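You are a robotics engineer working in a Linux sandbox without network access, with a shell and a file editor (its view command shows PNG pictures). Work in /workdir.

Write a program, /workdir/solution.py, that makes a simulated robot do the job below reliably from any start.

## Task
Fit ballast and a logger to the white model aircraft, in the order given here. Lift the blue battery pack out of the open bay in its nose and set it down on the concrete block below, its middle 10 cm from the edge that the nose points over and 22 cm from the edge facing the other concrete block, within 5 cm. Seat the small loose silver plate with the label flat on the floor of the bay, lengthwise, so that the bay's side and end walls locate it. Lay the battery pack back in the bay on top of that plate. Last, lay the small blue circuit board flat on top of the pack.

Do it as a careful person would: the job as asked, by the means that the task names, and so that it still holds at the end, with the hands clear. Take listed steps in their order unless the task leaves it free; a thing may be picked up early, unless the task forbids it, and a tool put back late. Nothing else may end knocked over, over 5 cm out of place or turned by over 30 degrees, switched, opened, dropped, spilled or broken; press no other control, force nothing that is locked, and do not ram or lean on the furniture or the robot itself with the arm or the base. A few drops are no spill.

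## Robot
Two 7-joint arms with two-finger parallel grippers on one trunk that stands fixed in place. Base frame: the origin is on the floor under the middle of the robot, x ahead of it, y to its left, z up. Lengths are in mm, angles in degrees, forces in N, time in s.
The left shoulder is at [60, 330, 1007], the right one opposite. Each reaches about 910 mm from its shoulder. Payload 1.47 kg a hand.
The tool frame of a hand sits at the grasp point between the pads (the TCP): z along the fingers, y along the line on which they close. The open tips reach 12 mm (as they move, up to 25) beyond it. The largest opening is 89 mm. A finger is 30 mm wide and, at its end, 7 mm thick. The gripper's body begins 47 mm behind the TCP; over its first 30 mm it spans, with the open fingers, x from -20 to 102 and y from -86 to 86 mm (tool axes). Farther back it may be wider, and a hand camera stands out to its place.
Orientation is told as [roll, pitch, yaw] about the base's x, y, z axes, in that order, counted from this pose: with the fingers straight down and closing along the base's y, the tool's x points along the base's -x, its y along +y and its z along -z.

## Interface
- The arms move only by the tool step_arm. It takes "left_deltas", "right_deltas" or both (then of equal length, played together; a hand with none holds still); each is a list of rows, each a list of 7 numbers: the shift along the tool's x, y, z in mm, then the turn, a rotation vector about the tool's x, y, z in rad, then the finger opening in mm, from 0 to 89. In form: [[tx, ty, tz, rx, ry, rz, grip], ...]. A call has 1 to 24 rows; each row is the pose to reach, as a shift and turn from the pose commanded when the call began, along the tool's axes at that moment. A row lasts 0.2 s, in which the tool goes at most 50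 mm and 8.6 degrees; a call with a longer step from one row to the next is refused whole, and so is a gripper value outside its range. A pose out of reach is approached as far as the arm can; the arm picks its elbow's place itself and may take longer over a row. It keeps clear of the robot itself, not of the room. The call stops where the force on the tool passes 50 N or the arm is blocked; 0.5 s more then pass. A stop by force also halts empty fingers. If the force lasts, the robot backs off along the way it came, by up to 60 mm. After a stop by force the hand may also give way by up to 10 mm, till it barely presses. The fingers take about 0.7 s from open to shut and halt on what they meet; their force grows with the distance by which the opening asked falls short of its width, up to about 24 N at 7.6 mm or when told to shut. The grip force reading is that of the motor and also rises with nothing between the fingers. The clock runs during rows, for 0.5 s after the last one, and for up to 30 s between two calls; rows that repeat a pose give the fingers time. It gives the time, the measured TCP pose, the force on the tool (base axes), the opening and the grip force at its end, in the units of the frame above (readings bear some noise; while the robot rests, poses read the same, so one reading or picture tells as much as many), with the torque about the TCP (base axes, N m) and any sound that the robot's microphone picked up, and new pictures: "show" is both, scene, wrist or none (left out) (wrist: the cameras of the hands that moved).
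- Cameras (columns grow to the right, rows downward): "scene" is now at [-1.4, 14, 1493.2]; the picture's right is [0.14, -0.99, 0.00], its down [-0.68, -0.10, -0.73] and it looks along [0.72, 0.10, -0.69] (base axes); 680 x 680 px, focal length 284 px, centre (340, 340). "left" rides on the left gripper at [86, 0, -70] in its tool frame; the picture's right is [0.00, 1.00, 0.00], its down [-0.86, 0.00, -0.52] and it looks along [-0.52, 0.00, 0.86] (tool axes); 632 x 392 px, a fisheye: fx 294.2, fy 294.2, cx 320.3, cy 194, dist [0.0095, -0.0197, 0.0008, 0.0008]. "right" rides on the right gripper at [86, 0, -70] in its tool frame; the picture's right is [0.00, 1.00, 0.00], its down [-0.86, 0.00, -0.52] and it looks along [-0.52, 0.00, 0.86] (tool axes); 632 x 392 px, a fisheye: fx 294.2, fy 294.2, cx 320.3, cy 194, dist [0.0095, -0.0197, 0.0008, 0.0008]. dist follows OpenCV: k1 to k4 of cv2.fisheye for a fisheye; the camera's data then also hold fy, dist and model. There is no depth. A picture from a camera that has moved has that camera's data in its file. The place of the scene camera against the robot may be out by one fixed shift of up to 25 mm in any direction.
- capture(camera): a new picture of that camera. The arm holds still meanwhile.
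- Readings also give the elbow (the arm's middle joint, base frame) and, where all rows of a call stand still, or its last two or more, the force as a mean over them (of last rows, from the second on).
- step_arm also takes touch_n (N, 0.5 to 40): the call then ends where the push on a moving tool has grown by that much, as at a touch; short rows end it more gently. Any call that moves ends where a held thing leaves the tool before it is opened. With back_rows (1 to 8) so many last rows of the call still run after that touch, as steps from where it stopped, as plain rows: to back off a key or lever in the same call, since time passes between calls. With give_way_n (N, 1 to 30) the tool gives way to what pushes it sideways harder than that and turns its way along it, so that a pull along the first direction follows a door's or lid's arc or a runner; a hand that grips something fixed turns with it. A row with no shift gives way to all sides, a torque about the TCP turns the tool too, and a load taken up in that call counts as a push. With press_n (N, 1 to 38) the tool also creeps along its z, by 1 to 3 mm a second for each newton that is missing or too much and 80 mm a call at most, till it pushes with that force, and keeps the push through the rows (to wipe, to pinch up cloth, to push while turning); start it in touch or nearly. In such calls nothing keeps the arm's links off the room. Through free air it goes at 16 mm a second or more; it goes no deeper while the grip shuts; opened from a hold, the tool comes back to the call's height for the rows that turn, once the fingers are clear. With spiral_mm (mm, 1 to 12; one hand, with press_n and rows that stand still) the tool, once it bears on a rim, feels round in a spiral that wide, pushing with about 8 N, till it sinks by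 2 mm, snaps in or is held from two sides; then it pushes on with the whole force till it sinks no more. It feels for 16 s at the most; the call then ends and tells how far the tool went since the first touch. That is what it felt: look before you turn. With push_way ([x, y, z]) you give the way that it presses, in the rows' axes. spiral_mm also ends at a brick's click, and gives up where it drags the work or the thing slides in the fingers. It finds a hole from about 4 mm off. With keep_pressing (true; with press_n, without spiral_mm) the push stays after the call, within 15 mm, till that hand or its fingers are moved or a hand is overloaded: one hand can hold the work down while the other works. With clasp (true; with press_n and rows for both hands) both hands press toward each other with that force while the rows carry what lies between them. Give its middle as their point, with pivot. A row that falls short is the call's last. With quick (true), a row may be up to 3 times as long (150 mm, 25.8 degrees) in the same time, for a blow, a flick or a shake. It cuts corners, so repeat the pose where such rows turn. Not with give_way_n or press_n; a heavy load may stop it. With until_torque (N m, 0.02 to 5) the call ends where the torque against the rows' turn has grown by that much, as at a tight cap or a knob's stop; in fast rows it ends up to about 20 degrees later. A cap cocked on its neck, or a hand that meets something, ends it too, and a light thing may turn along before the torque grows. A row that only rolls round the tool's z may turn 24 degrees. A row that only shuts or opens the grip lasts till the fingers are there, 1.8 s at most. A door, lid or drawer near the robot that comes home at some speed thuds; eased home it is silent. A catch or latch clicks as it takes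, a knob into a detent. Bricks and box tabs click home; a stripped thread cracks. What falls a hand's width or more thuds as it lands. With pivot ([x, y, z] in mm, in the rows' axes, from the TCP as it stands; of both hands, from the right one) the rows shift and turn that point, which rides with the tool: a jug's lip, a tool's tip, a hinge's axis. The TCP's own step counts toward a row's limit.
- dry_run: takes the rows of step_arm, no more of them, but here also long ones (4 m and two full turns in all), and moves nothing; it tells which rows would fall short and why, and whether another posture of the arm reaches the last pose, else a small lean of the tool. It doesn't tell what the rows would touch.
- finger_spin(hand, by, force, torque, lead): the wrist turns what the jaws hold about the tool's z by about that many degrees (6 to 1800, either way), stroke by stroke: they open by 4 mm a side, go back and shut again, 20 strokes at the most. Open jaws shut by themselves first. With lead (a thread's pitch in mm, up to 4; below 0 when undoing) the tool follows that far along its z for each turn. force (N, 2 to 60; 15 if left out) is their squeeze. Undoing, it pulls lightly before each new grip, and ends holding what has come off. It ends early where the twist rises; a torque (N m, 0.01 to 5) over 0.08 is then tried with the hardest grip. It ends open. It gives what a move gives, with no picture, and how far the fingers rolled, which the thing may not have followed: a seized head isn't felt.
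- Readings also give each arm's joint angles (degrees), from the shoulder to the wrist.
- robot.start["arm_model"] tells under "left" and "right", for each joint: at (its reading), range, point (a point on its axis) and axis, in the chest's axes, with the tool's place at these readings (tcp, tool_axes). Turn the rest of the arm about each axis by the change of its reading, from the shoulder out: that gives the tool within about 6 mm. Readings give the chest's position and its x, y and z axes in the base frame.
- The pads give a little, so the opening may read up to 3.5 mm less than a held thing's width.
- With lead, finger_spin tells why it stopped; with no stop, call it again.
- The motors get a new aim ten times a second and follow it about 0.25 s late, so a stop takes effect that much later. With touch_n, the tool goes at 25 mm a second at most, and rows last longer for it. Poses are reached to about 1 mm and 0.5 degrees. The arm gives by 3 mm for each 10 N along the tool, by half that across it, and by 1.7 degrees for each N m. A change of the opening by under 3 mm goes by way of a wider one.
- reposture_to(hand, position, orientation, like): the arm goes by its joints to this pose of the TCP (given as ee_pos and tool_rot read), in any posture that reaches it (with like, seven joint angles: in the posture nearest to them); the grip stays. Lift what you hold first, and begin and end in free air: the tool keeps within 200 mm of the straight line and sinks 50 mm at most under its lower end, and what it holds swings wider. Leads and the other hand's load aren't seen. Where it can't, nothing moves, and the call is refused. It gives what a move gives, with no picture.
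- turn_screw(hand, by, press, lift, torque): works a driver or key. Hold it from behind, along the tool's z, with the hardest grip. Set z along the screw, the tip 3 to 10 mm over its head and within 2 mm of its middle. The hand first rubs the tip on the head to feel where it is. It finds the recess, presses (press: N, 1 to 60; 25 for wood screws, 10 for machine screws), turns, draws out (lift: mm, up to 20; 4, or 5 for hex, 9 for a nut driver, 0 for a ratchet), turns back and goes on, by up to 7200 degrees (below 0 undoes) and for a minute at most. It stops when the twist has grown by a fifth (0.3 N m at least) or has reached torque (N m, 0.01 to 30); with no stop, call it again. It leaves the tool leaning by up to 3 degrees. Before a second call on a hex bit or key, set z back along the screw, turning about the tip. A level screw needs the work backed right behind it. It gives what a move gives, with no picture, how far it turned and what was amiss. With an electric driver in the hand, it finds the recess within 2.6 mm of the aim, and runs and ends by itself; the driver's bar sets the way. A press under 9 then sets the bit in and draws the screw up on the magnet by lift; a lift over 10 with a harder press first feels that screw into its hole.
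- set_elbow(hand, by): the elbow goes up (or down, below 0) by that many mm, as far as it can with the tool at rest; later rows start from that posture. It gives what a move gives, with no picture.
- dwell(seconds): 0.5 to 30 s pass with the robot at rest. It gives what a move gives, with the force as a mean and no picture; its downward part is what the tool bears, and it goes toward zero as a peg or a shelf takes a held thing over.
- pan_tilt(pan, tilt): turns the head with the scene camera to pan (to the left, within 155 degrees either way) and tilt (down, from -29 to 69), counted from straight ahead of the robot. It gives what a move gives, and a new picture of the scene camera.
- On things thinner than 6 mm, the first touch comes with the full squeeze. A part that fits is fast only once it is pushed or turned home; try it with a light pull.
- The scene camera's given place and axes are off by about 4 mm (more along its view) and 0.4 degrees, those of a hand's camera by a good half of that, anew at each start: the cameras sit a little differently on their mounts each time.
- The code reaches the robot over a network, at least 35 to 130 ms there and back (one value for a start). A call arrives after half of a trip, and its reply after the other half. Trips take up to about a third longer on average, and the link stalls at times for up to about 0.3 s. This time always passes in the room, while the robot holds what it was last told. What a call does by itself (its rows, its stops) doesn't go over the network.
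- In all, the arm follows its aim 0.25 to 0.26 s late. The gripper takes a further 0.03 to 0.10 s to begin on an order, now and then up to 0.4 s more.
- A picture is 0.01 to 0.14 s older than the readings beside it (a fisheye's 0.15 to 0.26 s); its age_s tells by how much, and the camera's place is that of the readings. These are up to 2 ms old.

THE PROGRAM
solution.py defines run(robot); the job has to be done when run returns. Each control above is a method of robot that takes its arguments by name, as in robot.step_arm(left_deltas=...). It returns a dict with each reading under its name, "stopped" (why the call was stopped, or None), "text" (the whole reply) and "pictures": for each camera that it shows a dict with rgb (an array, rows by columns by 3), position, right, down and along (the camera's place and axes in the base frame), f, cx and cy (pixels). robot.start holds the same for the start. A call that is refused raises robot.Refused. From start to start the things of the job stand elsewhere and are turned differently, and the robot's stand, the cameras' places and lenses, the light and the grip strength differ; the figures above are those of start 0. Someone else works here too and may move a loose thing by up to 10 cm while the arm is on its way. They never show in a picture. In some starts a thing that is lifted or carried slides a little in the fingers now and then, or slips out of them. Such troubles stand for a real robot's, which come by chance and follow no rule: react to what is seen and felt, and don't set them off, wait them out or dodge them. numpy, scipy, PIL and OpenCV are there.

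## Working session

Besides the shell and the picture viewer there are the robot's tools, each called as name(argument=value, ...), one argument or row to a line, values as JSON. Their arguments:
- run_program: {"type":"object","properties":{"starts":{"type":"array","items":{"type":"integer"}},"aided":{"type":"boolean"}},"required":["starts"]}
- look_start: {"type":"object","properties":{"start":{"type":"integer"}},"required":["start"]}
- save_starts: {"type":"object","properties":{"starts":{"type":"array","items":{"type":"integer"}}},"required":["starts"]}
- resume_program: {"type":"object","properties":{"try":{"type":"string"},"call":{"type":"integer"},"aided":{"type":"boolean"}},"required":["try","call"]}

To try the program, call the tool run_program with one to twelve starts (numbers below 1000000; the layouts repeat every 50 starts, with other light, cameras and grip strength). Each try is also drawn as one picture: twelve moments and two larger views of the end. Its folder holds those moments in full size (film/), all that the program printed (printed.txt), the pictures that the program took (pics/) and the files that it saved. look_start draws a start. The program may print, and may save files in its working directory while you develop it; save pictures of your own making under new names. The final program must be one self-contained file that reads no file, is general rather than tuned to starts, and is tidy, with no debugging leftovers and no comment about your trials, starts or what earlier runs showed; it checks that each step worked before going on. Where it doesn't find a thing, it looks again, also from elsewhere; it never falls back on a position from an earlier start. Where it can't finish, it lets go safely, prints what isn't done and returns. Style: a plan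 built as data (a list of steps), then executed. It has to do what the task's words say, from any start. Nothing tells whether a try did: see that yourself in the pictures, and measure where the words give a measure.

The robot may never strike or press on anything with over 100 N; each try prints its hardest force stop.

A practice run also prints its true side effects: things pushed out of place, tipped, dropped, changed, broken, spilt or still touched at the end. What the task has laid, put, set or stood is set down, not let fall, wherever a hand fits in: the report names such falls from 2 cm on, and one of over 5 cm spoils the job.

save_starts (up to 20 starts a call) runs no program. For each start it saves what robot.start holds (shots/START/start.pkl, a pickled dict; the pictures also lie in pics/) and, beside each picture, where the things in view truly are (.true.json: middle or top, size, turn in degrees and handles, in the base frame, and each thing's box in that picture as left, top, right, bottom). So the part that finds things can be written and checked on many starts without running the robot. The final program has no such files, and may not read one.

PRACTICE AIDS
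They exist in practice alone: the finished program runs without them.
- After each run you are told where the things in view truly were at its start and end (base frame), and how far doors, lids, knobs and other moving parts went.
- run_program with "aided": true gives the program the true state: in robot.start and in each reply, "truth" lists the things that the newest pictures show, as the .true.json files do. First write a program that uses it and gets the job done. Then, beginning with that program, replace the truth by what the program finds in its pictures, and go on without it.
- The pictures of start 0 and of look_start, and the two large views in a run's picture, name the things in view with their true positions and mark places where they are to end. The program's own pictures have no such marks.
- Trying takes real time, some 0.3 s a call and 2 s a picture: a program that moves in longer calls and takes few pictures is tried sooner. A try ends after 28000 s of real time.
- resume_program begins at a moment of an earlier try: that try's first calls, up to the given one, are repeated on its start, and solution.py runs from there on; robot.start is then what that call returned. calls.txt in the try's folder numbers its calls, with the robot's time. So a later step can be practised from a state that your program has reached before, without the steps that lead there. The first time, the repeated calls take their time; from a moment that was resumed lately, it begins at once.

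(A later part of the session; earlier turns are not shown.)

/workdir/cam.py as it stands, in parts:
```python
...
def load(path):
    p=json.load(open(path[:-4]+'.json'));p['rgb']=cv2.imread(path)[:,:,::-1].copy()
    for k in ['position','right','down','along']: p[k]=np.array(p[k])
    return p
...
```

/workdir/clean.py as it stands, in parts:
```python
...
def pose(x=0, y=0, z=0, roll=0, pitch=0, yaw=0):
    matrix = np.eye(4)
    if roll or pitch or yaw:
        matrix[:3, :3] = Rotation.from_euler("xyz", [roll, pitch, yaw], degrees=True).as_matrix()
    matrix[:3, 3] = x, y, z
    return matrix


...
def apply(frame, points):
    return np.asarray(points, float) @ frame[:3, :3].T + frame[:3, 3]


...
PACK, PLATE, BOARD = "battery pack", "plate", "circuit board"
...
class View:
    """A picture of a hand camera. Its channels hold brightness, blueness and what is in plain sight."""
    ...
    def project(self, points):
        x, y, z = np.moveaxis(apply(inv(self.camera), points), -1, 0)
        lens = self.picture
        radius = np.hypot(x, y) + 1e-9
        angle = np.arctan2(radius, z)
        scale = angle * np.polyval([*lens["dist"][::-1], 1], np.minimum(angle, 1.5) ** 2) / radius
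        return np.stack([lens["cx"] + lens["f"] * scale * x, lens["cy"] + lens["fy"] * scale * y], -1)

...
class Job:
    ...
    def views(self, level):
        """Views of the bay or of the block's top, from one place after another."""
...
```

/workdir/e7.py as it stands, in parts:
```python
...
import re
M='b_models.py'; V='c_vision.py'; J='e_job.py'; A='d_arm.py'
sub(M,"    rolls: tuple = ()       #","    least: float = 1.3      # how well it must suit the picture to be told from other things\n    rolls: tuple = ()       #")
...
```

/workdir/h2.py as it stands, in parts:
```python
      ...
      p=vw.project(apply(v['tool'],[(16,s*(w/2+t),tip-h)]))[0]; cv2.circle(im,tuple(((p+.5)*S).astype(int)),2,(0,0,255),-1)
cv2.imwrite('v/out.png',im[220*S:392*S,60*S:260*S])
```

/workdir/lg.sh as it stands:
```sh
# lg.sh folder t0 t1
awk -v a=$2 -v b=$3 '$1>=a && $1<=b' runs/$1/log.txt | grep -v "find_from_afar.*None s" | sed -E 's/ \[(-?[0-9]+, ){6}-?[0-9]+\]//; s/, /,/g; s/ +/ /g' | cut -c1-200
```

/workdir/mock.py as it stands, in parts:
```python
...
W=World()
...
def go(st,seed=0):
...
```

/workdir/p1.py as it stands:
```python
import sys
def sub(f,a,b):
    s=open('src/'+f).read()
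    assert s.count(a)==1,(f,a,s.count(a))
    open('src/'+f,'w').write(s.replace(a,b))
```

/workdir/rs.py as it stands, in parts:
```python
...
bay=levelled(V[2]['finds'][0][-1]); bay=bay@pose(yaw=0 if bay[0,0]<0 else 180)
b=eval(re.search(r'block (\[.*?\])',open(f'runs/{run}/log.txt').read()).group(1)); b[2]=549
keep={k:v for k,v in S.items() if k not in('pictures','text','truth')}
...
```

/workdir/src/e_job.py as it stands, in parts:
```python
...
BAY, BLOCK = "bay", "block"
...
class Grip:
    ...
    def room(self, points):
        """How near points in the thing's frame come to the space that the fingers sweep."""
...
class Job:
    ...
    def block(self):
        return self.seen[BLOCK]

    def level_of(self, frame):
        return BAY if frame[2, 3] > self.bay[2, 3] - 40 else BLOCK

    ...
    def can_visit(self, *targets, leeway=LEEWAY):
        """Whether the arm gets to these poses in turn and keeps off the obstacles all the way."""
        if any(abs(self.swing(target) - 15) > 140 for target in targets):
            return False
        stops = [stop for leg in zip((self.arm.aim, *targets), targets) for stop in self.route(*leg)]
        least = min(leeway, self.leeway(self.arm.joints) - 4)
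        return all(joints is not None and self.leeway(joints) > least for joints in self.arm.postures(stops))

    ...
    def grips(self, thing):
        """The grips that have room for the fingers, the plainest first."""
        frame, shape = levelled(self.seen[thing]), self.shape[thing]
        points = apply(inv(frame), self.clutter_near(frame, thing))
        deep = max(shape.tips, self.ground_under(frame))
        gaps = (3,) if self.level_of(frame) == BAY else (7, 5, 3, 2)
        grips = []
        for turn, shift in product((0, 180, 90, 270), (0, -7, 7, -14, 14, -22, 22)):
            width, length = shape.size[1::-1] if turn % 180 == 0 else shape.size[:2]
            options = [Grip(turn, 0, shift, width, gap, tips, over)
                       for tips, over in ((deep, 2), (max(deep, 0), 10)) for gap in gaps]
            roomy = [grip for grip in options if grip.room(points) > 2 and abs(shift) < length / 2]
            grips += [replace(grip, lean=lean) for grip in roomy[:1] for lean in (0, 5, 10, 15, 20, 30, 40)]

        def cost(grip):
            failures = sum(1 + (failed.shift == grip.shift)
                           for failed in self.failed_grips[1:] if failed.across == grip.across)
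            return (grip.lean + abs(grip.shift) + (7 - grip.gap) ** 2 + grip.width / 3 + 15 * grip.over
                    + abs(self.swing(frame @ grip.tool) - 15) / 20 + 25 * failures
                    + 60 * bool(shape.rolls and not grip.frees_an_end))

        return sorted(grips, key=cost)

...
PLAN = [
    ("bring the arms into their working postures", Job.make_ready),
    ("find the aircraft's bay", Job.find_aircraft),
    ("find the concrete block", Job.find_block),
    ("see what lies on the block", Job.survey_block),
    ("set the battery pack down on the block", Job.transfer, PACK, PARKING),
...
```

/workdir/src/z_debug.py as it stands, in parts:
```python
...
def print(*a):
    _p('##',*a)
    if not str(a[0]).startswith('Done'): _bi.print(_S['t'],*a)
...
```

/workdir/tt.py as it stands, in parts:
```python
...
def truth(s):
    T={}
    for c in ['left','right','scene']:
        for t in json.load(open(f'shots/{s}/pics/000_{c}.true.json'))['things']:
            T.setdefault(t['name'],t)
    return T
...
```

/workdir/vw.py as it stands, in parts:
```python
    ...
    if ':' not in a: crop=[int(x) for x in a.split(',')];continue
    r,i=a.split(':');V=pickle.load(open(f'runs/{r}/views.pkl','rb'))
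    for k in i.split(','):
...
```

run_program(
  starts=[34,35,36,37,38,39,53,54,55,58,59,60],
)

```text
start 34: the program ran to its end; ended at 199 s after 106 calls; force stops 0; side effects: none; picture: runs/017_start34/film.png
truly, at the start (base frame, mm): battery pack middle [628.0, 109.0, 1005.0], turned -124.0 degrees; concrete block top top [573.0, 21.0, 550.0], turned -135.0 degrees; shim middle [468.0, 6.0, 552.0], turned 63.0 degrees; aircraft battery bay top [628.0, 109.0, 994.0], turned -124.0 degrees; circuit board middle [558.0, -64.0, 554.0], turned -93.0 degrees; aircraft propeller middle [509.0, 198.0, 976.0], turned to -0.0 degrees (shut 0.0, open 360.0); right wing middle [599.0, -360.0, 979.0], turned to 0.0 degrees (shut -5.0, open 5.0)
truly, at the end (base frame, mm): battery pack middle [626.0, 109.0, 1009.0], turned -124.0 degrees; concrete block top top [573.0, 21.0, 550.0], turned -135.0 degrees; aircraft battery bay top [628.0, 109.0, 994.0], turned -124.0 degrees; circuit board middle [625.0, 110.0, 1025.0], turned -34.0 degrees; aircraft propeller middle [509.0, 198.0, 976.0], turned to -0.0 degrees (shut 0.0, open 360.0); right wing middle [599.0, -360.0, 979.0], turned to 0.0 degrees (shut -5.0, open 5.0); right aileron middle [490.0, -657.0, 966.0], turned to -0.1 degrees (shut -20.0, open 20.0)
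truly, parts that move: aircraft propeller turns from 0 (shut) to 360 (open) degrees: -0 at the start, -0 to -0 on the way, -0 at the end; right wing turns from -5 (shut) to 5 (open) degrees: 0 at the start, 0 to 0 on the way, 0 at the end; right aileron turns from -20 (shut) to 20 (open) degrees: -0 at the start, -0.1 to -0 on the way, -0.1 at the end; model aircraft slides from -6 (shut) to 6 (open) mm: -0 at the start, -0.2 to -0 on the way, -0.1 at the end; blue cooling blower speed dial turns from 0 (shut) to 100 (open) degrees: 0 at the start, 0 to 0 on the way, 0 at the end

start 35: the program ran to its end; ended at 194 s after 105 calls; force stops 0; side effects: none; picture: runs/017_start35/film.png
truly, at the start (base frame, mm): battery pack middle [628.0, 109.0, 1005.0], turned -124.0 degrees; concrete block top top [573.0, 21.0, 550.0], turned -135.0 degrees; shim middle [474.0, -13.0, 552.0], turned -171.0 degrees; aircraft battery bay top [628.0, 109.0, 994.0], turned -124.0 degrees; circuit board middle [600.0, -51.0, 554.0], turned -37.0 degrees; aircraft propeller middle [509.0, 198.0, 976.0], turned to -0.0 degrees (shut 0.0, open 360.0); right wing middle [599.0, -360.0, 979.0], turned to 0.0 degrees (shut -5.0, open 5.0)
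truly, at the end (base frame, mm): battery pack middle [627.0, 109.0, 1009.0], turned -124.0 degrees; concrete block top top [573.0, 21.0, 550.0], turned -135.0 degrees; aircraft battery bay top [628.0, 109.0, 994.0], turned -124.0 degrees; circuit board middle [626.0, 109.0, 1025.0], turned -34.0 degrees; aircraft propeller middle [509.0, 198.0, 976.0], turned to -0.0 degrees (shut 0.0, open 360.0); right wing middle [599.0, -360.0, 979.0], turned to 0.0 degrees (shut -5.0, open 5.0); right aileron middle [490.0, -657.0, 966.0], turned to -0.1 degrees (shut -20.0, open 20.0)
truly, parts that move: aircraft propeller turns from 0 (shut) to 360 (open) degrees: -0 at the start, -0 to -0 on the way, -0 at the end; right wing turns from -5 (shut) to 5 (open) degrees: 0 at the start, 0 to 0 on the way, 0 at the end; right aileron turns from -20 (shut) to 20 (open) degrees: -0 at the start, -0.1 to -0 on the way, -0.1 at the end; model aircraft slides from -6 (shut) to 6 (open) mm: -0 at the start, -0.2 to -0 on the way, -0.1 at the end; blue cooling blower speed dial turns from 0 (shut) to 100 (open) degrees: 0 at the start, 0 to 0 on the way, 0 at the end

start 36: the program ran to its end; ended at 218 s after 112 calls; force stops 0; side effects: none; picture: runs/017_start36/film.png
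truly, at the start (base frame, mm): battery pack middle [628.0, 109.0, 1005.0], turned -124.0 degrees; concrete block top top [573.0, 21.0, 550.0], turned -135.0 degrees; shim middle [494.0, 30.0, 552.0], turned 26.0 degrees; aircraft battery bay top [628.0, 109.0, 994.0], turned -124.0 degrees; circuit board middle [550.0, -99.0, 554.0], turned -41.0 degrees; aircraft propeller middle [509.0, 198.0, 976.0], turned to -0.0 degrees (shut 0.0, open 360.0)
truly, at the end (base frame, mm): battery pack middle [626.0, 111.0, 1009.0], turned -124.0 degrees; concrete block top top [573.0, 21.0, 550.0], turned -135.0 degrees; aircraft battery bay top [628.0, 109.0, 994.0], turned -124.0 degrees; circuit board middle [624.0, 114.0, 1025.0], turned -34.0 degrees; aircraft propeller middle [509.0, 198.0, 976.0], turned to -0.0 degrees (shut 0.0, open 360.0); right wing middle [599.0, -360.0, 979.0], turned to 0.0 degrees (shut -5.0, open 5.0); right aileron middle [490.0, -657.0, 966.0], turned to -0.1 degrees (shut -20.0, open 20.0)
truly, parts that move: aircraft propeller turns from 0 (shut) to 360 (open) degrees: -0 at the start, -0 to -0 on the way, -0 at the end; right wing turns from -5 (shut) to 5 (open) degrees: 0 at the start, 0 to 0 on the way, 0 at the end; right aileron turns from -20 (shut) to 20 (open) degrees: -0 at the start, -0.1 to -0 on the way, -0.1 at the end; model aircraft slides from -6 (shut) to 6 (open) mm: -0 at the start, -0.2 to -0 on the way, -0.1 at the end; blue cooling blower speed dial turns from 0 (shut) to 100 (open) degrees: 0 at the start, 0 to 0 on the way, 0 at the end

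start 37: the program ran to its end; ended at 204 s after 108 calls; force stops 0; side effects: none; picture: runs/017_start37/film.png
truly, at the start (base frame, mm): battery pack middle [628.0, 109.0, 1005.0], turned -124.0 degrees; concrete block top top [573.0, 21.0, 550.0], turned -135.0 degrees; shim middle [490.0, 32.0, 552.0], turned -23.0 degrees; aircraft battery bay top [628.0, 109.0, 994.0], turned -124.0 degrees; circuit board middle [556.0, -71.0, 554.0], turned 63.0 degrees; aircraft propeller middle [509.0, 198.0, 976.0], turned to -0.0 degrees (shut 0.0, open 360.0)
truly, at the end (base frame, mm): battery pack middle [628.0, 109.0, 1009.0], turned -124.0 degrees; concrete block top top [573.0, 21.0, 550.0], turned -135.0 degrees; aircraft battery bay top [628.0, 109.0, 994.0], turned -124.0 degrees; circuit board middle [627.0, 111.0, 1025.0], turned -34.0 degrees; aircraft propeller middle [509.0, 198.0, 976.0], turned to -0.0 degrees (shut 0.0, open 360.0); right wing middle [599.0, -360.0, 979.0], turned to 0.0 degrees (shut -5.0, open 5.0); right aileron middle [490.0, -657.0, 966.0], turned to -0.1 degrees (shut -20.0, open 20.0)
truly, parts that move: aircraft propeller turns from 0 (shut) to 360 (open) degrees: -0 at the start, -0 to -0 on the way, -0 at the end; right wing turns from -5 (shut) to 5 (open) degrees: 0 at the start, 0 to 0 on the way, 0 at the end; right aileron turns from -20 (shut) to 20 (open) degrees: -0 at the start, -0.1 to -0 on the way, -0.1 at the end; model aircraft slides from -6 (shut) to 6 (open) mm: -0 at the start, -0.2 to -0 on the way, -0.1 at the end; blue cooling blower speed dial turns from 0 (shut) to 100 (open) degrees: 0 at the start, 0 to 0 on the way, 0 at the end

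start 38: the program ran to its end; ended at 223 s after 117 calls; force stops 0; side effects: photo bolt was pushed out of place; picture: runs/017_start38/film.png
truly, at the start (base frame, mm): battery pack middle [593.0, 145.0, 1005.0], turned -124.0 degrees; concrete block top top [537.0, 57.0, 550.0], turned -135.0 degrees; shim middle [423.0, 34.0, 552.0], turned 0.0 degrees; aircraft battery bay top [593.0, 145.0, 994.0], turned -124.0 degrees; circuit board middle [519.0, -16.0, 554.0], turned -38.0 degrees; aircraft propeller middle [474.0, 233.0, 976.0], turned to -0.0 degrees (shut 0.0, open 360.0); right wing middle [563.0, -325.0, 979.0], turned to 0.0 degrees (shut -5.0, open 5.0)
truly, at the end (base frame, mm): battery pack middle [592.0, 145.0, 1009.0], turned -124.0 degrees; concrete block top top [537.0, 57.0, 550.0], turned -135.0 degrees; aircraft battery bay top [593.0, 145.0, 994.0], turned -124.0 degrees; circuit board middle [590.0, 146.0, 1025.0], turned -34.0 degrees; aircraft propeller middle [474.0, 233.0, 976.0], turned to -0.0 degrees (shut 0.0, open 360.0); right aileron middle [454.0, -622.0, 966.0], turned to -0.1 degrees (shut -20.0, open 20.0); right wing middle [563.0, -325.0, 979.0], turned to 0.0 degrees (shut -5.0, open 5.0)
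truly, parts that move: aircraft propeller turns from 0 (shut) to 360 (open) degrees: -0 at the start, -0 to -0 on the way, -0 at the end; right wing turns from -5 (shut) to 5 (open) degrees: 0 at the start, 0 to 0 on the way, 0 at the end; right aileron turns from -20 (shut) to 20 (open) degrees: -0 at the start, -0.1 to -0 on the way, -0.1 at the end; model aircraft slides from -6 (shut) to 6 (open) mm: -0 at the start, -0.2 to -0 on the way, -0.1 at the end; blue cooling blower speed dial turns from 0 (shut) to 100 (open) degrees: 0 at the start, 0 to 0 on the way, 0 at the end
154.2 Setback: the load slipped out of the fingers

start 39: the program ran to its end; ended at 202 s after 106 calls; force stops 0; side effects: none; picture: runs/017_start39/film.png
truly, at the start (base frame, mm): battery pack middle [663.0, 145.0, 1005.0], turned -124.0 degrees; concrete block top top [608.0, 57.0, 550.0], turned -135.0 degrees; shim middle [542.0, 28.0, 552.0], turned 77.0 degrees; aircraft battery bay top [663.0, 145.0, 994.0], turned -124.0 degrees; circuit board middle [608.0, -18.0, 554.0], turned 42.0 degrees; aircraft propeller middle [544.0, 233.0, 976.0], turned to -0.0 degrees (shut 0.0, open 360.0)
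truly, at the end (base frame, mm): battery pack middle [663.0, 145.0, 1009.0], turned -125.0 degrees; concrete block top top [608.0, 57.0, 550.0], turned -135.0 degrees; aircraft battery bay top [663.0, 145.0, 994.0], turned -124.0 degrees; circuit board middle [662.0, 145.0, 1025.0], turned -35.0 degrees; aircraft propeller middle [544.0, 233.0, 976.0], turned to -0.0 degrees (shut 0.0, open 360.0); right wing middle [634.0, -325.0, 979.0], turned to 0.0 degrees (shut -5.0, open 5.0); right aileron middle [525.0, -622.0, 966.0], turned to -0.1 degrees (shut -20.0, open 20.0)
truly, parts that move: aircraft propeller turns from 0 (shut) to 360 (open) degrees: -0 at the start, -0 to -0 on the way, -0 at the end; right aileron turns from -20 (shut) to 20 (open) degrees: -0 at the start, -0.1 to -0 on the way, -0.1 at the end; model aircraft slides from -6 (shut) to 6 (open) mm: -0 at the start, -0.2 to -0 on the way, -0.1 at the end; right wing turns from -5 (shut) to 5 (open) degrees: 0 at the start, 0 to 0 on the way, 0 at the end; blue cooling blower speed dial turns from 0 (shut) to 100 (open) degrees: 0 at the start, 0 to 0 on the way, 0 at the end

start 53: the program ran to its end; ended at 205 s after 108 calls; force stops 0; side effects: none; picture: runs/017_start53/film.png
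truly, at the start (base frame, mm): battery pack middle [593.0, 74.0, 1005.0], turned -124.0 degrees; concrete block top top [537.0, -14.0, 550.0], turned -135.0 degrees; shim middle [464.0, -40.0, 552.0], turned -160.0 degrees; aircraft battery bay top [593.0, 74.0, 994.0], turned -124.0 degrees; circuit board middle [510.0, -119.0, 554.0], turned 81.0 degrees; aircraft propeller middle [474.0, 163.0, 976.0], turned to -0.0 degrees (shut 0.0, open 360.0); right wing middle [563.0, -395.0, 979.0], turned to 0.0 degrees (shut -5.0, open 5.0)
truly, at the end (base frame, mm): battery pack middle [592.0, 74.0, 1009.0], turned -124.0 degrees; concrete block top top [537.0, -14.0, 550.0], turned -135.0 degrees; aircraft battery bay top [593.0, 74.0, 994.0], turned -124.0 degrees; circuit board middle [590.0, 74.0, 1025.0], turned 145.0 degrees; aircraft propeller middle [474.0, 163.0, 976.0], turned to -0.0 degrees (shut 0.0, open 360.0); right wing middle [563.0, -395.0, 979.0], turned to 0.0 degrees (shut -5.0, open 5.0)
truly, parts that move: aircraft propeller turns from 0 (shut) to 360 (open) degrees: -0 at the start, -0 to -0 on the way, -0 at the end; right wing turns from -5 (shut) to 5 (open) degrees: 0 at the start, 0 to 0 on the way, 0 at the end; model aircraft slides from -6 (shut) to 6 (open) mm: -0 at the start, -0.2 to -0 on the way, -0.1 at the end; blue cooling blower speed dial turns from 0 (shut) to 100 (open) degrees: 0 at the start, 0 to 0 on the way, 0 at the end

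start 54: the program ran to its end; ended at 197 s after 106 calls; force stops 0; side effects: none; picture: runs/017_start54/film.png
truly, at the start (base frame, mm): battery pack middle [628.0, 109.0, 1005.0], turned -124.0 degrees; concrete block top top [573.0, 21.0, 550.0], turned -135.0 degrees; shim middle [506.0, -9.0, 552.0], turned 159.0 degrees; aircraft battery bay top [628.0, 109.0, 994.0], turned -124.0 degrees; circuit board middle [566.0, -77.0, 554.0], turned 70.0 degrees; aircraft propeller middle [509.0, 198.0, 976.0], turned to -0.0 degrees (shut 0.0, open 360.0)
truly, at the end (base frame, mm): battery pack middle [627.0, 110.0, 1009.0], turned -124.0 degrees; concrete block top top [573.0, 21.0, 550.0], turned -135.0 degrees; aircraft battery bay top [628.0, 109.0, 994.0], turned -124.0 degrees; circuit board middle [626.0, 111.0, 1025.0], turned -34.0 degrees; aircraft propeller middle [509.0, 198.0, 976.0], turned to -0.0 degrees (shut 0.0, open 360.0); right wing middle [599.0, -360.0, 979.0], turned to 0.0 degrees (shut -5.0, open 5.0); right aileron middle [490.0, -657.0, 966.0], turned to -0.1 degrees (shut -20.0, open 20.0)
truly, parts that move: aircraft propeller turns from 0 (shut) to 360 (open) degrees: -0 at the start, -0 to -0 on the way, -0 at the end; right wing turns from -5 (shut) to 5 (open) degrees: 0 at the start, 0 to 0 on the way, 0 at the end; right aileron turns from -20 (shut) to 20 (open) degrees: -0 at the start, -0.1 to -0 on the way, -0.1 at the end; model aircraft slides from -6 (shut) to 6 (open) mm: -0 at the start, -0.2 to -0 on the way, -0.1 at the end; blue cooling blower speed dial turns from 0 (shut) to 100 (open) degrees: 0 at the start, 0 to 0 on the way, 0 at the end

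start 55: the program ran to its end; ended at 323 s after 138 calls; force stops 0; side effects: none; picture: runs/017_start55/film.png
truly, at the start (base frame, mm): battery pack middle [628.0, 109.0, 1005.0], turned -124.0 degrees; concrete block top top [573.0, 21.0, 550.0], turned -135.0 degrees; shim middle [460.0, -4.0, 552.0], turned -10.0 degrees; aircraft battery bay top [628.0, 109.0, 994.0], turned -124.0 degrees; circuit board middle [571.0, -78.0, 554.0], turned -146.0 degrees; aircraft propeller middle [509.0, 198.0, 976.0], turned to -0.0 degrees (shut 0.0, open 360.0); right wing middle [599.0, -360.0, 979.0], turned to 0.0 degrees (shut -5.0, open 5.0)
truly, at the end (base frame, mm): battery pack middle [617.0, 66.0, 561.0], turned -139.0 degrees; concrete block top top [573.0, 21.0, 550.0], turned -135.0 degrees; shim middle [681.0, -127.0, 552.0], turned -77.0 degrees; aircraft battery bay top [628.0, 109.0, 995.0], turned -124.0 degrees; circuit board middle [571.0, -78.0, 554.0], turned -146.0 degrees; aircraft propeller middle [509.0, 198.0, 976.0], turned to -0.0 degrees (shut 0.0, open 360.0); right wing middle [599.0, -360.0, 979.0], turned to 0.0 degrees (shut -5.0, open 5.0); right aileron middle [490.0, -657.0, 966.0], turned to -0.0 degrees (shut -20.0, open 20.0)
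truly, parts that move: aircraft propeller turns from 0 (shut) to 360 (open) degrees: -0 at the start, -0 to -0 on the way, -0 at the end; right wing turns from -5 (shut) to 5 (open) degrees: 0 at the start, 0 to 0 on the way, 0 at the end; right aileron turns from -20 (shut) to 20 (open) degrees: -0 at the start, -0 to -0 on the way, -0 at the end; model aircraft slides from -6 (shut) to 6 (open) mm: -0 at the start, -0.2 to -0 on the way, 0 at the end; blue cooling blower speed dial turns from 0 (shut) to 100 (open) degrees: 0 at the start, 0 to 0 on the way, 0 at the end
103.8 Setback: the load slipped out of the fingers
129.4 Setback: stopped in row 2 (left hand): the held thing left the tool; the commanded pose is now the measured one
151.4 Setback: the fingers missed
174.0 Setback: there is no way to grip the plate
199.4 Setback: there is no way to grip the plate
222.1 Setback: there is no way to grip the plate
246.3 Setback: there is no way to grip the plate
270.1 Setback: there is no way to grip the plate
292.6 Setback: there is no way to grip the plate
316.4 Setback: there is no way to grip the plate
323.4 Not done: seat the plate on the floor of the bay; lay the battery pack on the plate; lay the circuit board on the pack; get the hand clear

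start 58: the program ran to its end; ended at 254 s after 139 calls; force stops 0; side effects: none; picture: runs/017_start58/film.png
truly, at the start (base frame, mm): battery pack middle [628.0, 109.0, 1005.0], turned -124.0 degrees; concrete block top top [573.0, 21.0, 550.0], turned -135.0 degrees; shim middle [524.0, -6.0, 552.0], turned 161.0 degrees; aircraft battery bay top [628.0, 109.0, 994.0], turned -124.0 degrees; circuit board middle [576.0, -70.0, 554.0], turned 45.0 degrees; aircraft propeller middle [509.0, 198.0, 976.0], turned to -0.0 degrees (shut 0.0, open 360.0)
truly, at the end (base frame, mm): battery pack middle [628.0, 111.0, 1009.0], turned -124.0 degrees; concrete block top top [573.0, 21.0, 550.0], turned -135.0 degrees; aircraft battery bay top [628.0, 109.0, 994.0], turned -124.0 degrees; circuit board middle [626.0, 111.0, 1025.0], turned -34.0 degrees; aircraft propeller middle [509.0, 198.0, 976.0], turned to -0.0 degrees (shut 0.0, open 360.0); right wing middle [599.0, -360.0, 979.0], turned to 0.0 degrees (shut -5.0, open 5.0); right aileron middle [490.0, -657.0, 966.0], turned to -0.1 degrees (shut -20.0, open 20.0)
truly, parts that move: aircraft propeller turns from 0 (shut) to 360 (open) degrees: -0 at the start, -0 to -0 on the way, -0 at the end; right wing turns from -5 (shut) to 5 (open) degrees: 0 at the start, 0 to 0 on the way, 0 at the end; right aileron turns from -20 (shut) to 20 (open) degrees: -0 at the start, -0.1 to -0 on the way, -0.1 at the end; model aircraft slides from -6 (shut) to 6 (open) mm: -0 at the start, -0.2 to -0 on the way, -0.1 at the end; blue cooling blower speed dial turns from 0 (shut) to 100 (open) degrees: 0 at the start, 0 to 0 on the way, 0 at the end
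72.4 Setback: the load slipped out of the fingers
119.3 Setback: the load slipped out of the fingers

start 59: the program ran to its end; ended at 221 s after 116 calls; force stops 0; side effects: none; picture: runs/017_start59/film.png
truly, at the start (base frame, mm): battery pack middle [628.0, 109.0, 1005.0], turned -124.0 degrees; concrete block top top [573.0, 21.0, 550.0], turned -135.0 degrees; shim middle [473.0, -27.0, 552.0], turned -58.0 degrees; aircraft battery bay top [628.0, 109.0, 994.0], turned -124.0 degrees; circuit board middle [520.0, 25.0, 554.0], turned 40.0 degrees; aircraft propeller middle [509.0, 198.0, 976.0], turned to -0.0 degrees (shut 0.0, open 360.0)
truly, at the end (base frame, mm): battery pack middle [628.0, 110.0, 1009.0], turned -124.0 degrees; concrete block top top [573.0, 21.0, 550.0], turned -135.0 degrees; aircraft battery bay top [628.0, 109.0, 994.0], turned -124.0 degrees; circuit board middle [626.0, 110.0, 1025.0], turned -35.0 degrees; aircraft propeller middle [509.0, 198.0, 976.0], turned to -0.0 degrees (shut 0.0, open 360.0); right wing middle [599.0, -360.0, 979.0], turned to 0.0 degrees (shut -5.0, open 5.0); right aileron middle [490.0, -657.0, 966.0], turned to -0.1 degrees (shut -20.0, open 20.0)
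truly, parts that move: aircraft propeller turns from 0 (shut) to 360 (open) degrees: -0 at the start, -0 to -0 on the way, -0 at the end; right wing turns from -5 (shut) to 5 (open) degrees: 0 at the start, 0 to 0 on the way, 0 at the end; right aileron turns from -20 (shut) to 20 (open) degrees: -0 at the start, -0.1 to -0 on the way, -0.1 at the end; model aircraft slides from -6 (shut) to 6 (open) mm: -0 at the start, -0.2 to -0 on the way, -0.1 at the end; blue cooling blower speed dial turns from 0 (shut) to 100 (open) degrees: 0 at the start, 0 to 0 on the way, 0 at the end
73.2 Setback: the fingers missed

start 60: the program ran to its end; ended at 201 s after 106 calls; force stops 0; side effects: none; picture: runs/017_start60/film.png
truly, at the start (base frame, mm): battery pack middle [663.0, 74.0, 1005.0], turned -124.0 degrees; concrete block top top [608.0, -14.0, 550.0], turned -135.0 degrees; shim middle [556.0, -102.0, 552.0], turned -41.0 degrees; aircraft battery bay top [663.0, 74.0, 994.0], turned -124.0 degrees; circuit board middle [642.0, -78.0, 554.0], turned 39.0 degrees; aircraft propeller middle [544.0, 163.0, 976.0], turned to -0.0 degrees (shut 0.0, open 360.0); right wing middle [634.0, -395.0, 979.0], turned to 0.0 degrees (shut -5.0, open 5.0)
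truly, at the end (base frame, mm): battery pack middle [662.0, 72.0, 1009.0], turned -124.0 degrees; concrete block top top [608.0, -14.0, 550.0], turned -135.0 degrees; aircraft battery bay top [663.0, 74.0, 994.0], turned -124.0 degrees; circuit board middle [660.0, 73.0, 1025.0], turned 145.0 degrees; aircraft propeller middle [544.0, 163.0, 976.0], turned to -0.0 degrees (shut 0.0, open 360.0); right wing middle [634.0, -395.0, 979.0], turned to 0.0 degrees (shut -5.0, open 5.0)
truly, parts that move: aircraft propeller turns from 0 (shut) to 360 (open) degrees: -0 at the start, -0 to -0 on the way, -0 at the end; right wing turns from -5 (shut) to 5 (open) degrees: 0 at the start, 0 to 0 on the way, 0 at the end; model aircraft slides from -6 (shut) to 6 (open) mm: -0 at the start, -0.2 to -0 on the way, -0.1 at the end; blue cooling blower speed dial turns from 0 (shut) to 100 (open) degrees: 0 at the start, 0 to 0 on the way, 0 at the end
```

```bash
cd /workdir && sh lg.sh 017_start55 85 176 | grep -v -E "locate15 v [0-9]+ (battery|circuit)" | cut -c1-150; echo; sh lg.sh 017_start38 138 182 | cut -c1-150
```

```text
 87.2 . 46 l [490.1,-14.7,741.0] [-0.2,25.0,145.7] w 88.6 0.1 F [0.4,-0.1,-1.0] 
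 88.3 . 47 l [490.1,-15.1,741.1] [-0.2,25.0,145.7] w 88.6 0.1 F [-0.3,-0.4,0.7] 
 89.2 . 48 l [490.0,-15.0,740.9] [-0.2,25.0,145.7] w 88.6 0.0 F [-0.3,-0.6,0.9] PIC 
 89.2 find locate15 v 12 plate [617.0,66.7,572.3,-0.1,-0.2,40.7] s 0.95 m 0.96
 89.2 Grip(turn=90,lean=0,shift=0,width=60,gap=7,tips=-8.0,over=2) ['BAY_FLOOR']
 92.5 . 49 l [616.5,66.6,614.3] [0.1,-0.3,130.7] w 74.1 0.0 F [0.7,0.0,0.0] 
 93.5 . 50 l [616.7,66.5,614.3] [0.1,-0.2,130.7] w 74.1 0.0 F [0.0,0.0,0.4] PIC 
 93.5 find hover15 v 13 plate [615.9,66.2,572.8,0.7,-0.3,40.7] s 0.92 m 1.0
 95.0 . 51 l [616.2,65.7,600.4] [0.1,0.1,130.7] w 74.1 0.2 F [0.8,-0.4,0.3] 
 98.1 . 52 l [616.2,66.5,581.0] [0.1,0.1,130.7] w 74.1 0.1 F [-0.7,0.4,0.8] T 
 98.1 feel pick_up [615.9,66.2,581.7,180.0,0.0,-49.3] err None xy [0.3,0.3]
 98.9 . 53 l [616.3,66.4,584.3] [0.1,0.2,130.7] w 74.1 0.2 F [-1.3,0.6,-0.3] 
 100.5 . 54 l [616.3,66.3,584.5] [0.1,0.2,130.7] w 59.4 27.3 F [0.6,-0.3,-1.2] 
 101.7 . 55 l [615.2,65.8,615.1] [0.1,0.2,130.7] w 59.4 27.8 F [-0.4,0.6,-0.8] 
 103.8 . 56 l [565.9,-41.3,675.7] [-1.2,26.3,144.0] w 0.1 21.1 F [1.6,-1.2,5.1] stopped in row 8 (left hand): the held thing left the tool
 103.8 ## Setback: the load slipped out of the fingers
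 105.6 . 57 l [488.4,-12.1,734.0] [0.3,23.9,145.9] w 88.7 0.1 F [-0.1,-0.6,-0.5] 
 106.6 . 58 l [488.3,-12.2,733.6] [0.3,23.9,145.9] w 88.7 0.0 F [0.7,-0.1,0.3] PIC 
 106.6 find locate15 v 14 plate None s 0.35 m None [0.35,1.09]
 106.6 find locate230 v 14 plate [591.4,-44.6,557.9,6.2,11.6,59.1] s 0.94 m 0.96
 106.6 Grip(turn=0,lean=0,shift=7,width=30,gap=7,tips=-7.6,over=2) ['ACROSS_PACK']
 113.8 . 59 l [593.1,-38.6,613.2] [0.2,-0.2,58.9] w 44.0 0.0 F [-0.7,-0.1,0.2] 
 114.8 . 60 l [592.9,-38.9,613.3] [0.1,-0.1,58.9] w 44.0 0.1 F [0.8,0.4,0.0] PIC 
 114.8 find hover15 v 15 plate None s 0.26 m None [0.26,0.82]
 114.8 find hover230 v 15 plate [664.4,-76.2,551.6,-0.3,-0.2,66.0] s 0.87 m 0.95
 114.8 Grip(turn=90,lean=20,shift=7,width=60,gap=7,tips=0.0,over=2) ['ACROSS_PACK']
 121.4 . 61 l [650.9,-70.3,614.4] [-0.1,19.8,156.1] w 73.6 0.1 F [-0.3,-0.5,-0.1] 
 122.3 . 62 l [650.8,-70.4,614.5] [-0.1,19.8,156.1] w 73.6 0.0 F [-0.3,-1.0,-0.6] PIC 
 122.3 find hover15 v 16 plate [664.9,-75.7,550.6,-1.1,-1.0,65.8] s 0.92 m 0.97
 124.0 . 63 l [651.2,-69.9,582.9] [0.4,20.0,155.9] w 73.6 0.0 F [-0.8,-0.3,0.6] 
 126.7 . 64 l [652.8,-69.2,571.8] [0.2,20.0,155.9] w 73.6 0.6 F [0.3,0.8,1.5] T stopped in row 11 (left hand): touch
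 126.7 feel pick_up [652.1,-69.9,571.8,180.0,-20.0,-24.2] err 0.0 xy [0.7,0.7]
 127.4 . 65 l [651.4,-70.5,574.0] [-0.3,19.8,155.7] w 73.6 0.1 F [0.7,-0.8,-0.6] 
 129.4 . 66 l [652.5,-70.3,578.6] [-0.2,20.0,155.5] w 0.0 22.2 F [-1.0,-0.5,0.4] stopped in row 2 (left hand): the held thing left the tool
 129.4 ## Setback: stopped in row 2 (left hand): the held thing left the tool; the commanded pose is now the measured one
 130.7 . 67 l [652.4,-70.1,615.5] [-0.2,20.1,155.5] w 0.0 22.7 F [0.3,-0.6,-0.6] 
 133.3 . 68 l [489.7,-14.6,740.7] [0.1,25.1,146.0] w 89.0 0.1 F [-0.2,-0.4,-0.4] 
 134.3 . 69 l [489.8,-14.8,740.4] [0.1,25.1,145.9] w 89.0 0.0 F [0.0,0.3,0.7] 
 135.2 . 70 l [489.8,-14.8,740.4] [0.1,25.1,145.9] w 89.0 0.1 F [-1.2,0.1,0.1] PIC 
 135.2 find locate15 v 17 plate None s 0.47 m None [0.47,1.31]
 135.2 find locate230 v 17 plate [670.0,-103.0,549.0,0.3,-1.5,87.2] s 0.92 m 0.96
 135.2 Grip(turn=90,lean=20,shift=7,width=60,gap=7,tips=0.0,over=2) ['ACROSS_PACK']
 141.2 . 71 l [655.3,-102.8,614.0] [-0.1,20.3,177.1] w 74.0 0.1 F [-0.3,-0.2,0.2] 
 142.2 . 72 l [655.4,-102.6,614.0] [-0.1,20.3,177.1] w 74.0 0.1 F [0.5,-0.8,0.8] PIC 
 142.2 find hover15 v 18 plate [668.6,-102.2,550.4,-1.8,-2.1,85.8] s 0.91 m 0.91
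 143.9 . 73 l [654.5,-101.4,583.0] [0.3,19.7,176.0] w 74.0 0.0 F [-0.2,0.3,0.1] 
 146.7 . 74 l [654.8,-100.9,571.7] [-0.1,19.7,175.8] w 74.0 0.3 F [-0.1,1.0,0.8] T stopped in row 11 (left hand): touch
 146.7 feel pick_up [654.5,-101.1,571.8,180.0,-20.0,-4.2] err -0.1 xy [0.3,0.2]
 147.5 . 75 l [654.8,-101.0,573.8] [-0.1,20.2,175.8] w 74.0 0.0 F [0.5,-0.2,-0.3] 
 149.4 . 76 l [655.1,-100.7,578.0] [-0.1,20.6,175.8] w 0.0 21.8 F [-1.1,0.5,6.4] 
 151.4 . 77 l [655.3,-100.5,577.5] [-0.2,20.8,175.7] w 74.1 0.1 F [-0.3,0.4,-0.4] 
 151.4 ## Setback: the fingers missed
 152.8 . 78 l [654.9,-101.3,612.3] [-0.1,20.3,175.8] w 74.1 0.1 F [0.5,0.5,0.2] 
 155.3 . 79 l [490.6,-12.8,738.6] [0.2,25.1,145.5] w 88.8 0.0 F [-0.1,0.9,0.4] 
 156.3 . 80 l [490.7,-12.9,738.4] [0.2,25.1,145.5] w 88.8 0.1 F [0.4,0.9,-0.4] PIC 
 156.3 find locate15 v 19 plate None s 0.55 m 0.32 [0.87,1.19]
 156.3 find locate230 v 19 plate None s 0.65 m 0.59 [1.24,1.38]
 161.2 . 81 l [487.3,-72.7,661.2] [0.0,9.8,145.9] w 88.8 0.2 F [0.4,-0.3,0.4] 
 162.2 . 82 l [487.3,-72.7,660.9] [0.1,9.8,145.9] w 88.8 0.0 F [1.2,0.1,-0.5] PIC 
 162.2 find locate15 v 20 plate None s 0.01 m None [0.01,0.14]
 162.2 find locate230 v 20 plate None s 0.54 m None [0.54,1.23]
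 167.1 . 83 l [531.5,65.4,629.6] [0.0,25.1,145.7] w 88.8 0.0 F [-0.1,0.3,-0.9] 
 168.1 . 84 l [531.4,65.1,629.6] [0.0,25.0,145.6] w 88.8 0.1 F [-0.4,-0.2,-0.2] PIC 
 168.1 find locate15 v 21 plate None s 0.0 m None [0.0,0.01]
 168.1 find locate230 v 21 plate None s 0.48 m None [0.48,1.19]
 173.0 . 85 l [528.7,-63.5,640.9] [0.2,35.0,145.7] w 88.8 0.1 F [0.3,-0.4,0.0] 
 174.0 . 86 l [528.7,-63.4,640.8] [0.2,35.0,145.7] w 88.8 0.0 F [-0.2,0.2,-1.0] PIC 
 174.0 find locate15 v 22 plate None s 0.55 m None [0.55,1.27]
 174.0 find locate230 v 22 plate [682.1,-127.5,550.2,0.1,-0.5,103.7] s 0.94 m 0.99
 174.0 ## Setback: there is no way to grip the plate

 138.5 . 72 l [454.1,21.1,739.7] [-0.3,25.1,145.8] w 88.6 0.0 F [-0.2,-0.1,-0.5] 
 139.5 . 73 l [454.2,21.3,739.5] [-0.3,25.1,145.9] w 88.6 0.2 F [-1.0,0.2,-0.2] PIC 
 139.5 find locate15 v 17 circuit board [519.4,-16.2,552.1,0.9,-0.4,-38.3] s 0.88 m 1.0
 139.5 find locate15 v 17 battery pack [586.6,107.1,556.7,2.7,0.1,130.7] s 0.77 m 1.0
 139.5 Grip(turn=0,lean=0,shift=0,width=30,gap=7,tips=6.5,over=2) ['ON_PLATE']
 142.7 . 74 l [586.5,105.7,614.3] [0.1,-0.3,130.7] w 44.6 0.1 F [0.1,-1.2,0.1] 
 143.7 . 75 l [586.6,105.8,614.4] [0.1,-0.2,130.8] w 44.6 0.1 F [-0.2,0.2,0.6] PIC 
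 143.7 find hover15 v 18 battery pack [586.5,105.6,560.9,0.1,0.7,130.8] s 0.81 m 1.0
 145.0 . 76 l [586.3,105.5,603.3] [-0.1,0.3,130.8] w 44.6 0.1 F [-0.5,0.0,0.0] 
 148.8 . 77 l [586.7,105.9,579.8] [-0.1,0.3,130.8] w 44.6 0.0 F [-0.1,-0.4,0.3] T 
 148.8 feel pick_up [586.6,105.5,580.1,180.0,0.0,-49.2] err None xy [0.1,0.4]
 149.6 . 78 l [587.4,105.3,580.8] [0.2,-0.4,130.8] w 44.6 0.0 F [-0.5,0.6,-0.1] 
 151.0 . 79 l [587.4,105.2,580.8] [0.2,-0.4,130.8] w 30.2 26.2 F [0.5,-0.7,-0.2] 
 152.2 . 80 l [586.9,106.2,615.2] [0.2,-0.4,130.8] w 30.2 26.4 F [0.2,0.3,-1.1] 
 154.2 . 81 l [532.0,-6.6,644.5] [-3.8,26.0,137.6] w 0.0 21.3 F [0.8,-0.7,5.4] stopped in row 7 (left hand): the held thing left the tool
 154.2 ## Setback: the load slipped out of the fingers
 156.3 . 82 l [451.1,22.2,734.1] [0.4,24.0,146.2] w 88.9 0.0 F [-0.5,0.4,-0.1] 
 157.3 . 83 l [451.5,22.5,734.2] [0.3,24.0,146.2] w 88.9 0.1 F [-0.8,-0.1,0.2] 
 158.3 . 84 l [451.3,22.5,734.0] [0.4,24.0,146.2] w 88.9 0.0 F [-0.3,0.4,0.5] PIC 
 158.3 find locate15 v 19 circuit board [519.5,-16.3,552.0,-0.7,0.4,-38.1] s 0.88 m 1.0
 158.3 find locate15 v 19 battery pack None s 0.28 m None [0.28,0.3,0.27]
 158.3 find locate230 v 19 battery pack [557.4,53.4,558.3,1.2,-0.0,128.2] s 0.84 m 1.0
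 158.3 Grip(turn=0,lean=0,shift=0,width=30,gap=7,tips=6.5,over=2) ['ON_PLATE']
 163.8 . 85 l [558.3,54.4,614.8] [-0.3,0.0,127.9] w 43.7 0.0 F [-0.4,1.0,-0.1] 
 164.8 . 86 l [557.8,53.9,614.6] [-0.3,0.1,128.0] w 43.7 0.1 F [0.1,0.3,-0.1] PIC 
 164.8 find hover15 v 20 battery pack [558.3,52.2,561.7,0.6,1.0,128.4] s 0.82 m 0.98
 166.3 . 87 l [558.4,51.9,602.9] [0.2,0.0,128.4] w 43.7 0.0 F [-0.6,0.8,0.3] 
 170.2 . 88 l [558.5,51.2,579.5] [-0.2,0.0,128.4] w 43.7 0.0 F [0.0,0.3,0.5] T 
 170.2 feel pick_up [558.3,52.0,580.1,180.0,0.0,-51.6] err None xy [0.2,-0.8]
 171.0 . 89 l [558.8,51.8,581.3] [-0.2,0.0,128.5] w 43.7 0.1 F [-0.2,0.8,-0.4] 
 172.2 . 90 l [558.7,51.4,581.5] [0.1,-0.1,128.4] w 29.9 26.1 F [0.7,-0.1,0.5] 
 173.4 . 91 l [557.8,52.2,614.1] [0.1,0.0,128.4] w 29.9 26.0 F [0.0,0.3,-1.9] 
 178.4 . 92 l [592.6,146.0,1060.1] [0.1,0.0,145.9] w 29.9 25.9 F [1.2,0.2,-0.7] 
 179.4 . 93 l [593.0,146.0,1059.6] [0.1,0.1,145.9] w 29.9 26.0 F [-0.9,-0.1,-1.4] PIC 
 179.4 find check_hold v 21 battery pack [591.2,147.2,1036.4,-0.0,2.4,146.1] s 0.75 m 0.82
 180.7 . 94 l [595.4,143.0,1041.8] [0.1,-2.3,145.4] w 29.9 26.3 F [0.2,-0.1,-1.1] 
```

```bash
cd /workdir && cat > flatv.py <<'EOF'
# flatv.py run:idx ... : views rectified to the block's top, with a 50 mm grid
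import pickle,sys,cv2,re,numpy as np
from clean import *
ims=[]
for a in sys.argv[1:]:
    r,i=a.split(':');V=pickle.load(open(f'runs/{r}/views.pkl','rb'))
    b=eval(re.search(r'block (\[.*?\])',open(f'runs/{r}/log.txt').read()).group(1)); b[2]=550; B=pose(*b)
    for k in i.split(','):
        v=V[int(k)];p=dict(v['picture']);p['rgb']=cv2.imdecode(p['rgb'],1);w=View(p,v['camera'])
        y,x=np.mgrid[-380:20:0.8,20:-380:-0.8]
        px=w.project(apply(B,np.stack([x,y,0*x],-1))).astype(np.float32)
        im=np.ascontiguousarray(cv2.remap(p['rgb'],px,None,cv2.INTER_LINEAR)[...,::-1])
        for gx in range(0,-380,-50):
            for gy in range(0,-380,-50): cv2.circle(im,(int((20-gx)/.8),int((gy+380)/.8)),2 if gx%100==0==gy%100 else 1,(0,0,255),-1)
        cv2.putText(im,f'{r}:{k}',(4,14),0,0.5,(0,0,255),1);ims.append(im)
cv2.imwrite('v/out.png',np.hstack(ims))
EOF
python3 flatv.py 017_start38:17,19,23
```

```text
(no output)
```

View /workdir/v/out.png

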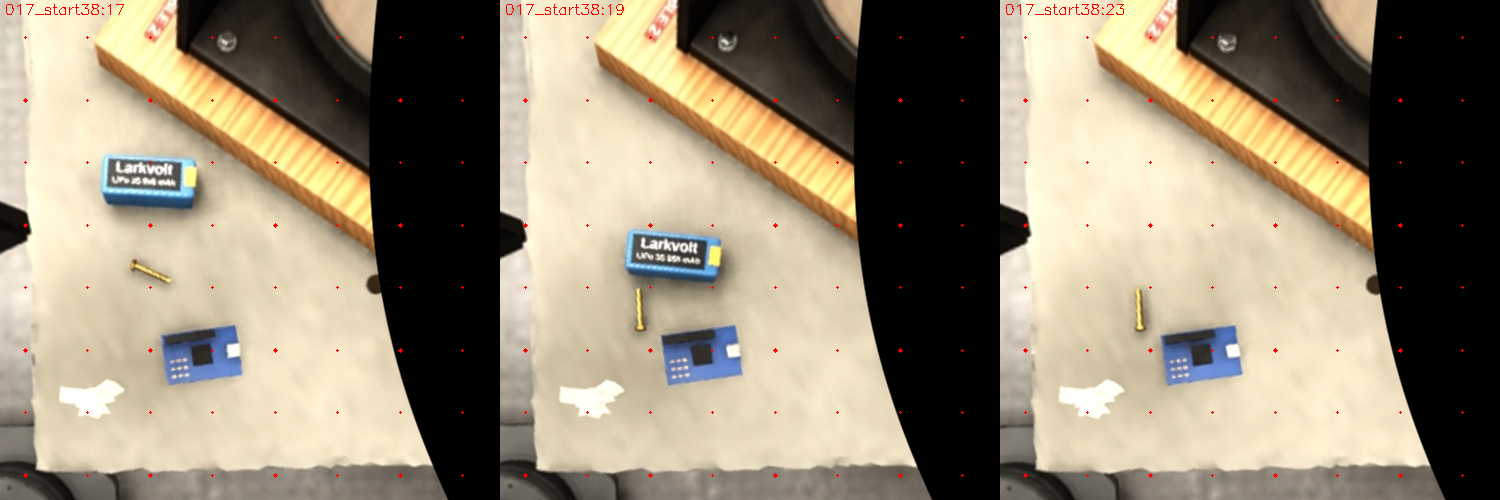

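```bash
cd /workdir && cat > e1.py <<'EOF'
from p1 import sub
sub('e_job.py','''        gaps = (3,) if self.level_of(frame) == BAY else (7, 5, 3, 2)
        grips = []
''','''        gaps = (3,) if self.level_of(frame) == BAY else (7, 5, 3, 2)

        def off_middle(grip):
            # Leaning fingers reach a thin thing on the ground with their low corner only.
            return abs(grip.shift + (grip.tips > shape.tips + 3) * min(0.7 * grip.lean, 12))

        grips = []
''')
sub('e_job.py','''            roomy = [grip for grip in options if grip.room(points) > 2 and abs(shift) < length / 2]
            grips += [replace(grip, lean=lean) for grip in roomy[:1] for lean in (0, 5, 10, 15, 20, 30, 40)]
''','''            roomy = [grip for grip in options if grip.room(points) > 2]
            leaning = [replace(grip, lean=lean) for grip in roomy[:1] for lean in (0, 5, 10, 15, 20, 30, 40)]
            grips += [grip for grip in leaning if off_middle(grip) < length / 2]
''')
sub('e_job.py','''grip.lean + abs(grip.shift) + (7''','''grip.lean + 2 * off_middle(grip) + (7''')
EOF
python3 e1.py && sh build.sh && cat > cov.py <<'EOF'
import sys,mock,tt,numpy as np,clean as C
from clean import *
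from mock import W,Rob
stands={}
for st in range(40): stands.setdefault(tuple(tt.truth(st)['aircraft battery bay']['top'][:2]),[]).append(st)
for k in sorted(stands)[int(sys.argv[1])::2]:
    st=stands[k][0]
    P=C.PLAN[:]; C.PLAN[:]=P[:4]; import io,contextlib
    with contextlib.redirect_stdout(io.StringIO()): mock.go(st)
    C.PLAN[:]=P
    j=W.job; j.clutter[:]=False; del j.seen[BOARD]
    print(k,len(stands[k]))
    for y in(-190,-130,-80,-30):
        row=''
        for x in(-130,-160,-190,-220,-250):
            s=''
            for yaw in(0,22,45,67):
                j.seen[PLATE]=j.block@pose(x,y,yaw=yaw)
                g=[g for g in j.grips(PLATE) if g.shift==-7 and g.lean in(0,10,20,30,40)]
                g=next((g for g in sorted(g,key=lambda g:g.lean) if j.can_visit(j.seen[PLATE]@g.tool)),None)
                s+='-' if g is None else str(g.lean//10)
            row+=s+' '
        print('  ',y,row)
EOF
export OMP_NUM_THREADS=1; python3 cov.py 0 > v/c0.txt & python3 cov.py 1 > v/c1.txt; wait; paste v/c0.txt v/c1.txt
```

```text
Traceback (most recent call last):
  File "/workdir/cov.py", line 12, in <module>
    print(k,len(stands[k]))
    ~~~~~^^^^^^^^^^^^^^^^^^
  File "/workdir/mock.py", line 93, in <lambda>
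    C.print=lambda *a: None if a[0].startswith('Done') else LOG.append('['+' '.join(map(str,a))[:50]+']')
                               ^^^^^^^^^^^^^^^
AttributeError: 'tuple' object has no attribute 'startswith'
Traceback (most recent call last):
  File "/workdir/cov.py", line 12, in <module>
    print(k,len(stands[k]))
    ~~~~~^^^^^^^^^^^^^^^^^^
  File "/workdir/mock.py", line 93, in <lambda>
    C.print=lambda *a: None if a[0].startswith('Done') else LOG.append('['+' '.join(map(str,a))[:50]+']')
                               ^^^^^^^^^^^^^^^
AttributeError: 'tuple' object has no attribute 'startswith'
```

```bash
cd /workdir && sed -i 's/^stands={}/from builtins import print\nstands={}/' cov.py; export OMP_NUM_THREADS=1; python3 cov.py 0 > v/c0.txt & python3 cov.py 1 > v/c1.txt; wait; paste v/c0.txt v/c1.txt
```

```text
(557.0, 109.0) 3	(593.0, 74.0) 7
   -190 0000 0000 0030 0440 -444 	   -190 0000 0000 0030 3444 -44- 
   -130 0000 0000 0000 0000 0000 	   -130 0000 0000 0000 1111 2222 
   -80 0000 0000 0000 0000 0000 	   -80 0000 0000 0000 1111 2222 
   -30 0000 0000 0000 0000 0000 	   -30 0000 0000 0000 1111 2222 
(593.0, 145.0) 5	(628.0, 39.0) 1
   -190 0000 0000 0030 0440 -444 	   -190 0000 1211 2333 344- -4-- 
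   -130 0000 0000 0000 0000 1100 	   -130 0000 1111 2222 2233 44-4 
   -80 0000 0000 0000 0000 0000 	   -80 0000 1100 1122 2233 34-4 
   -30 0000 0000 0000 0000 0000 	   -30 0000 1000 1222 2233 34-4 
(628.0, 109.0) 14	(628.0, 180.0) 1
   -190 0000 0000 1333 3444 -44- 	   -190 0000 0000 0030 0440 -444 
   -130 0000 0000 0000 1121 2222 	   -130 0000 0000 0000 0000 1211 
   -80 0000 0000 0000 1111 2222 	   -80 0000 0000 0000 0000 1100 
   -30 0000 0000 0000 1111 2222 	   -30 0000 0000 0000 0000 0000 
(663.0, 74.0) 4	(663.0, 145.0) 4
   -190 0000 1221 2334 344- ---- 	   -190 0000 0000 1333 3444 -44- 
   -130 0000 1111 2222 3333 44-- 	   -130 0000 0000 1100 1122 2233 
   -80 0000 1110 2222 2233 44-4 	   -80 0000 0000 0000 1111 2222 
   -30 0000 1000 1122 2233 34-4 	   -30 0000 0000 0000 1111 2222 
(699.0, 109.0) 1	
   -190 1111 2222 3334 44-- ---- 	
   -130 0000 1111 2222 3344 ---- 	
   -80 0000 1111 2222 3333 44-- 	
   -30 0000 1110 2222 2233 44-4 	
```

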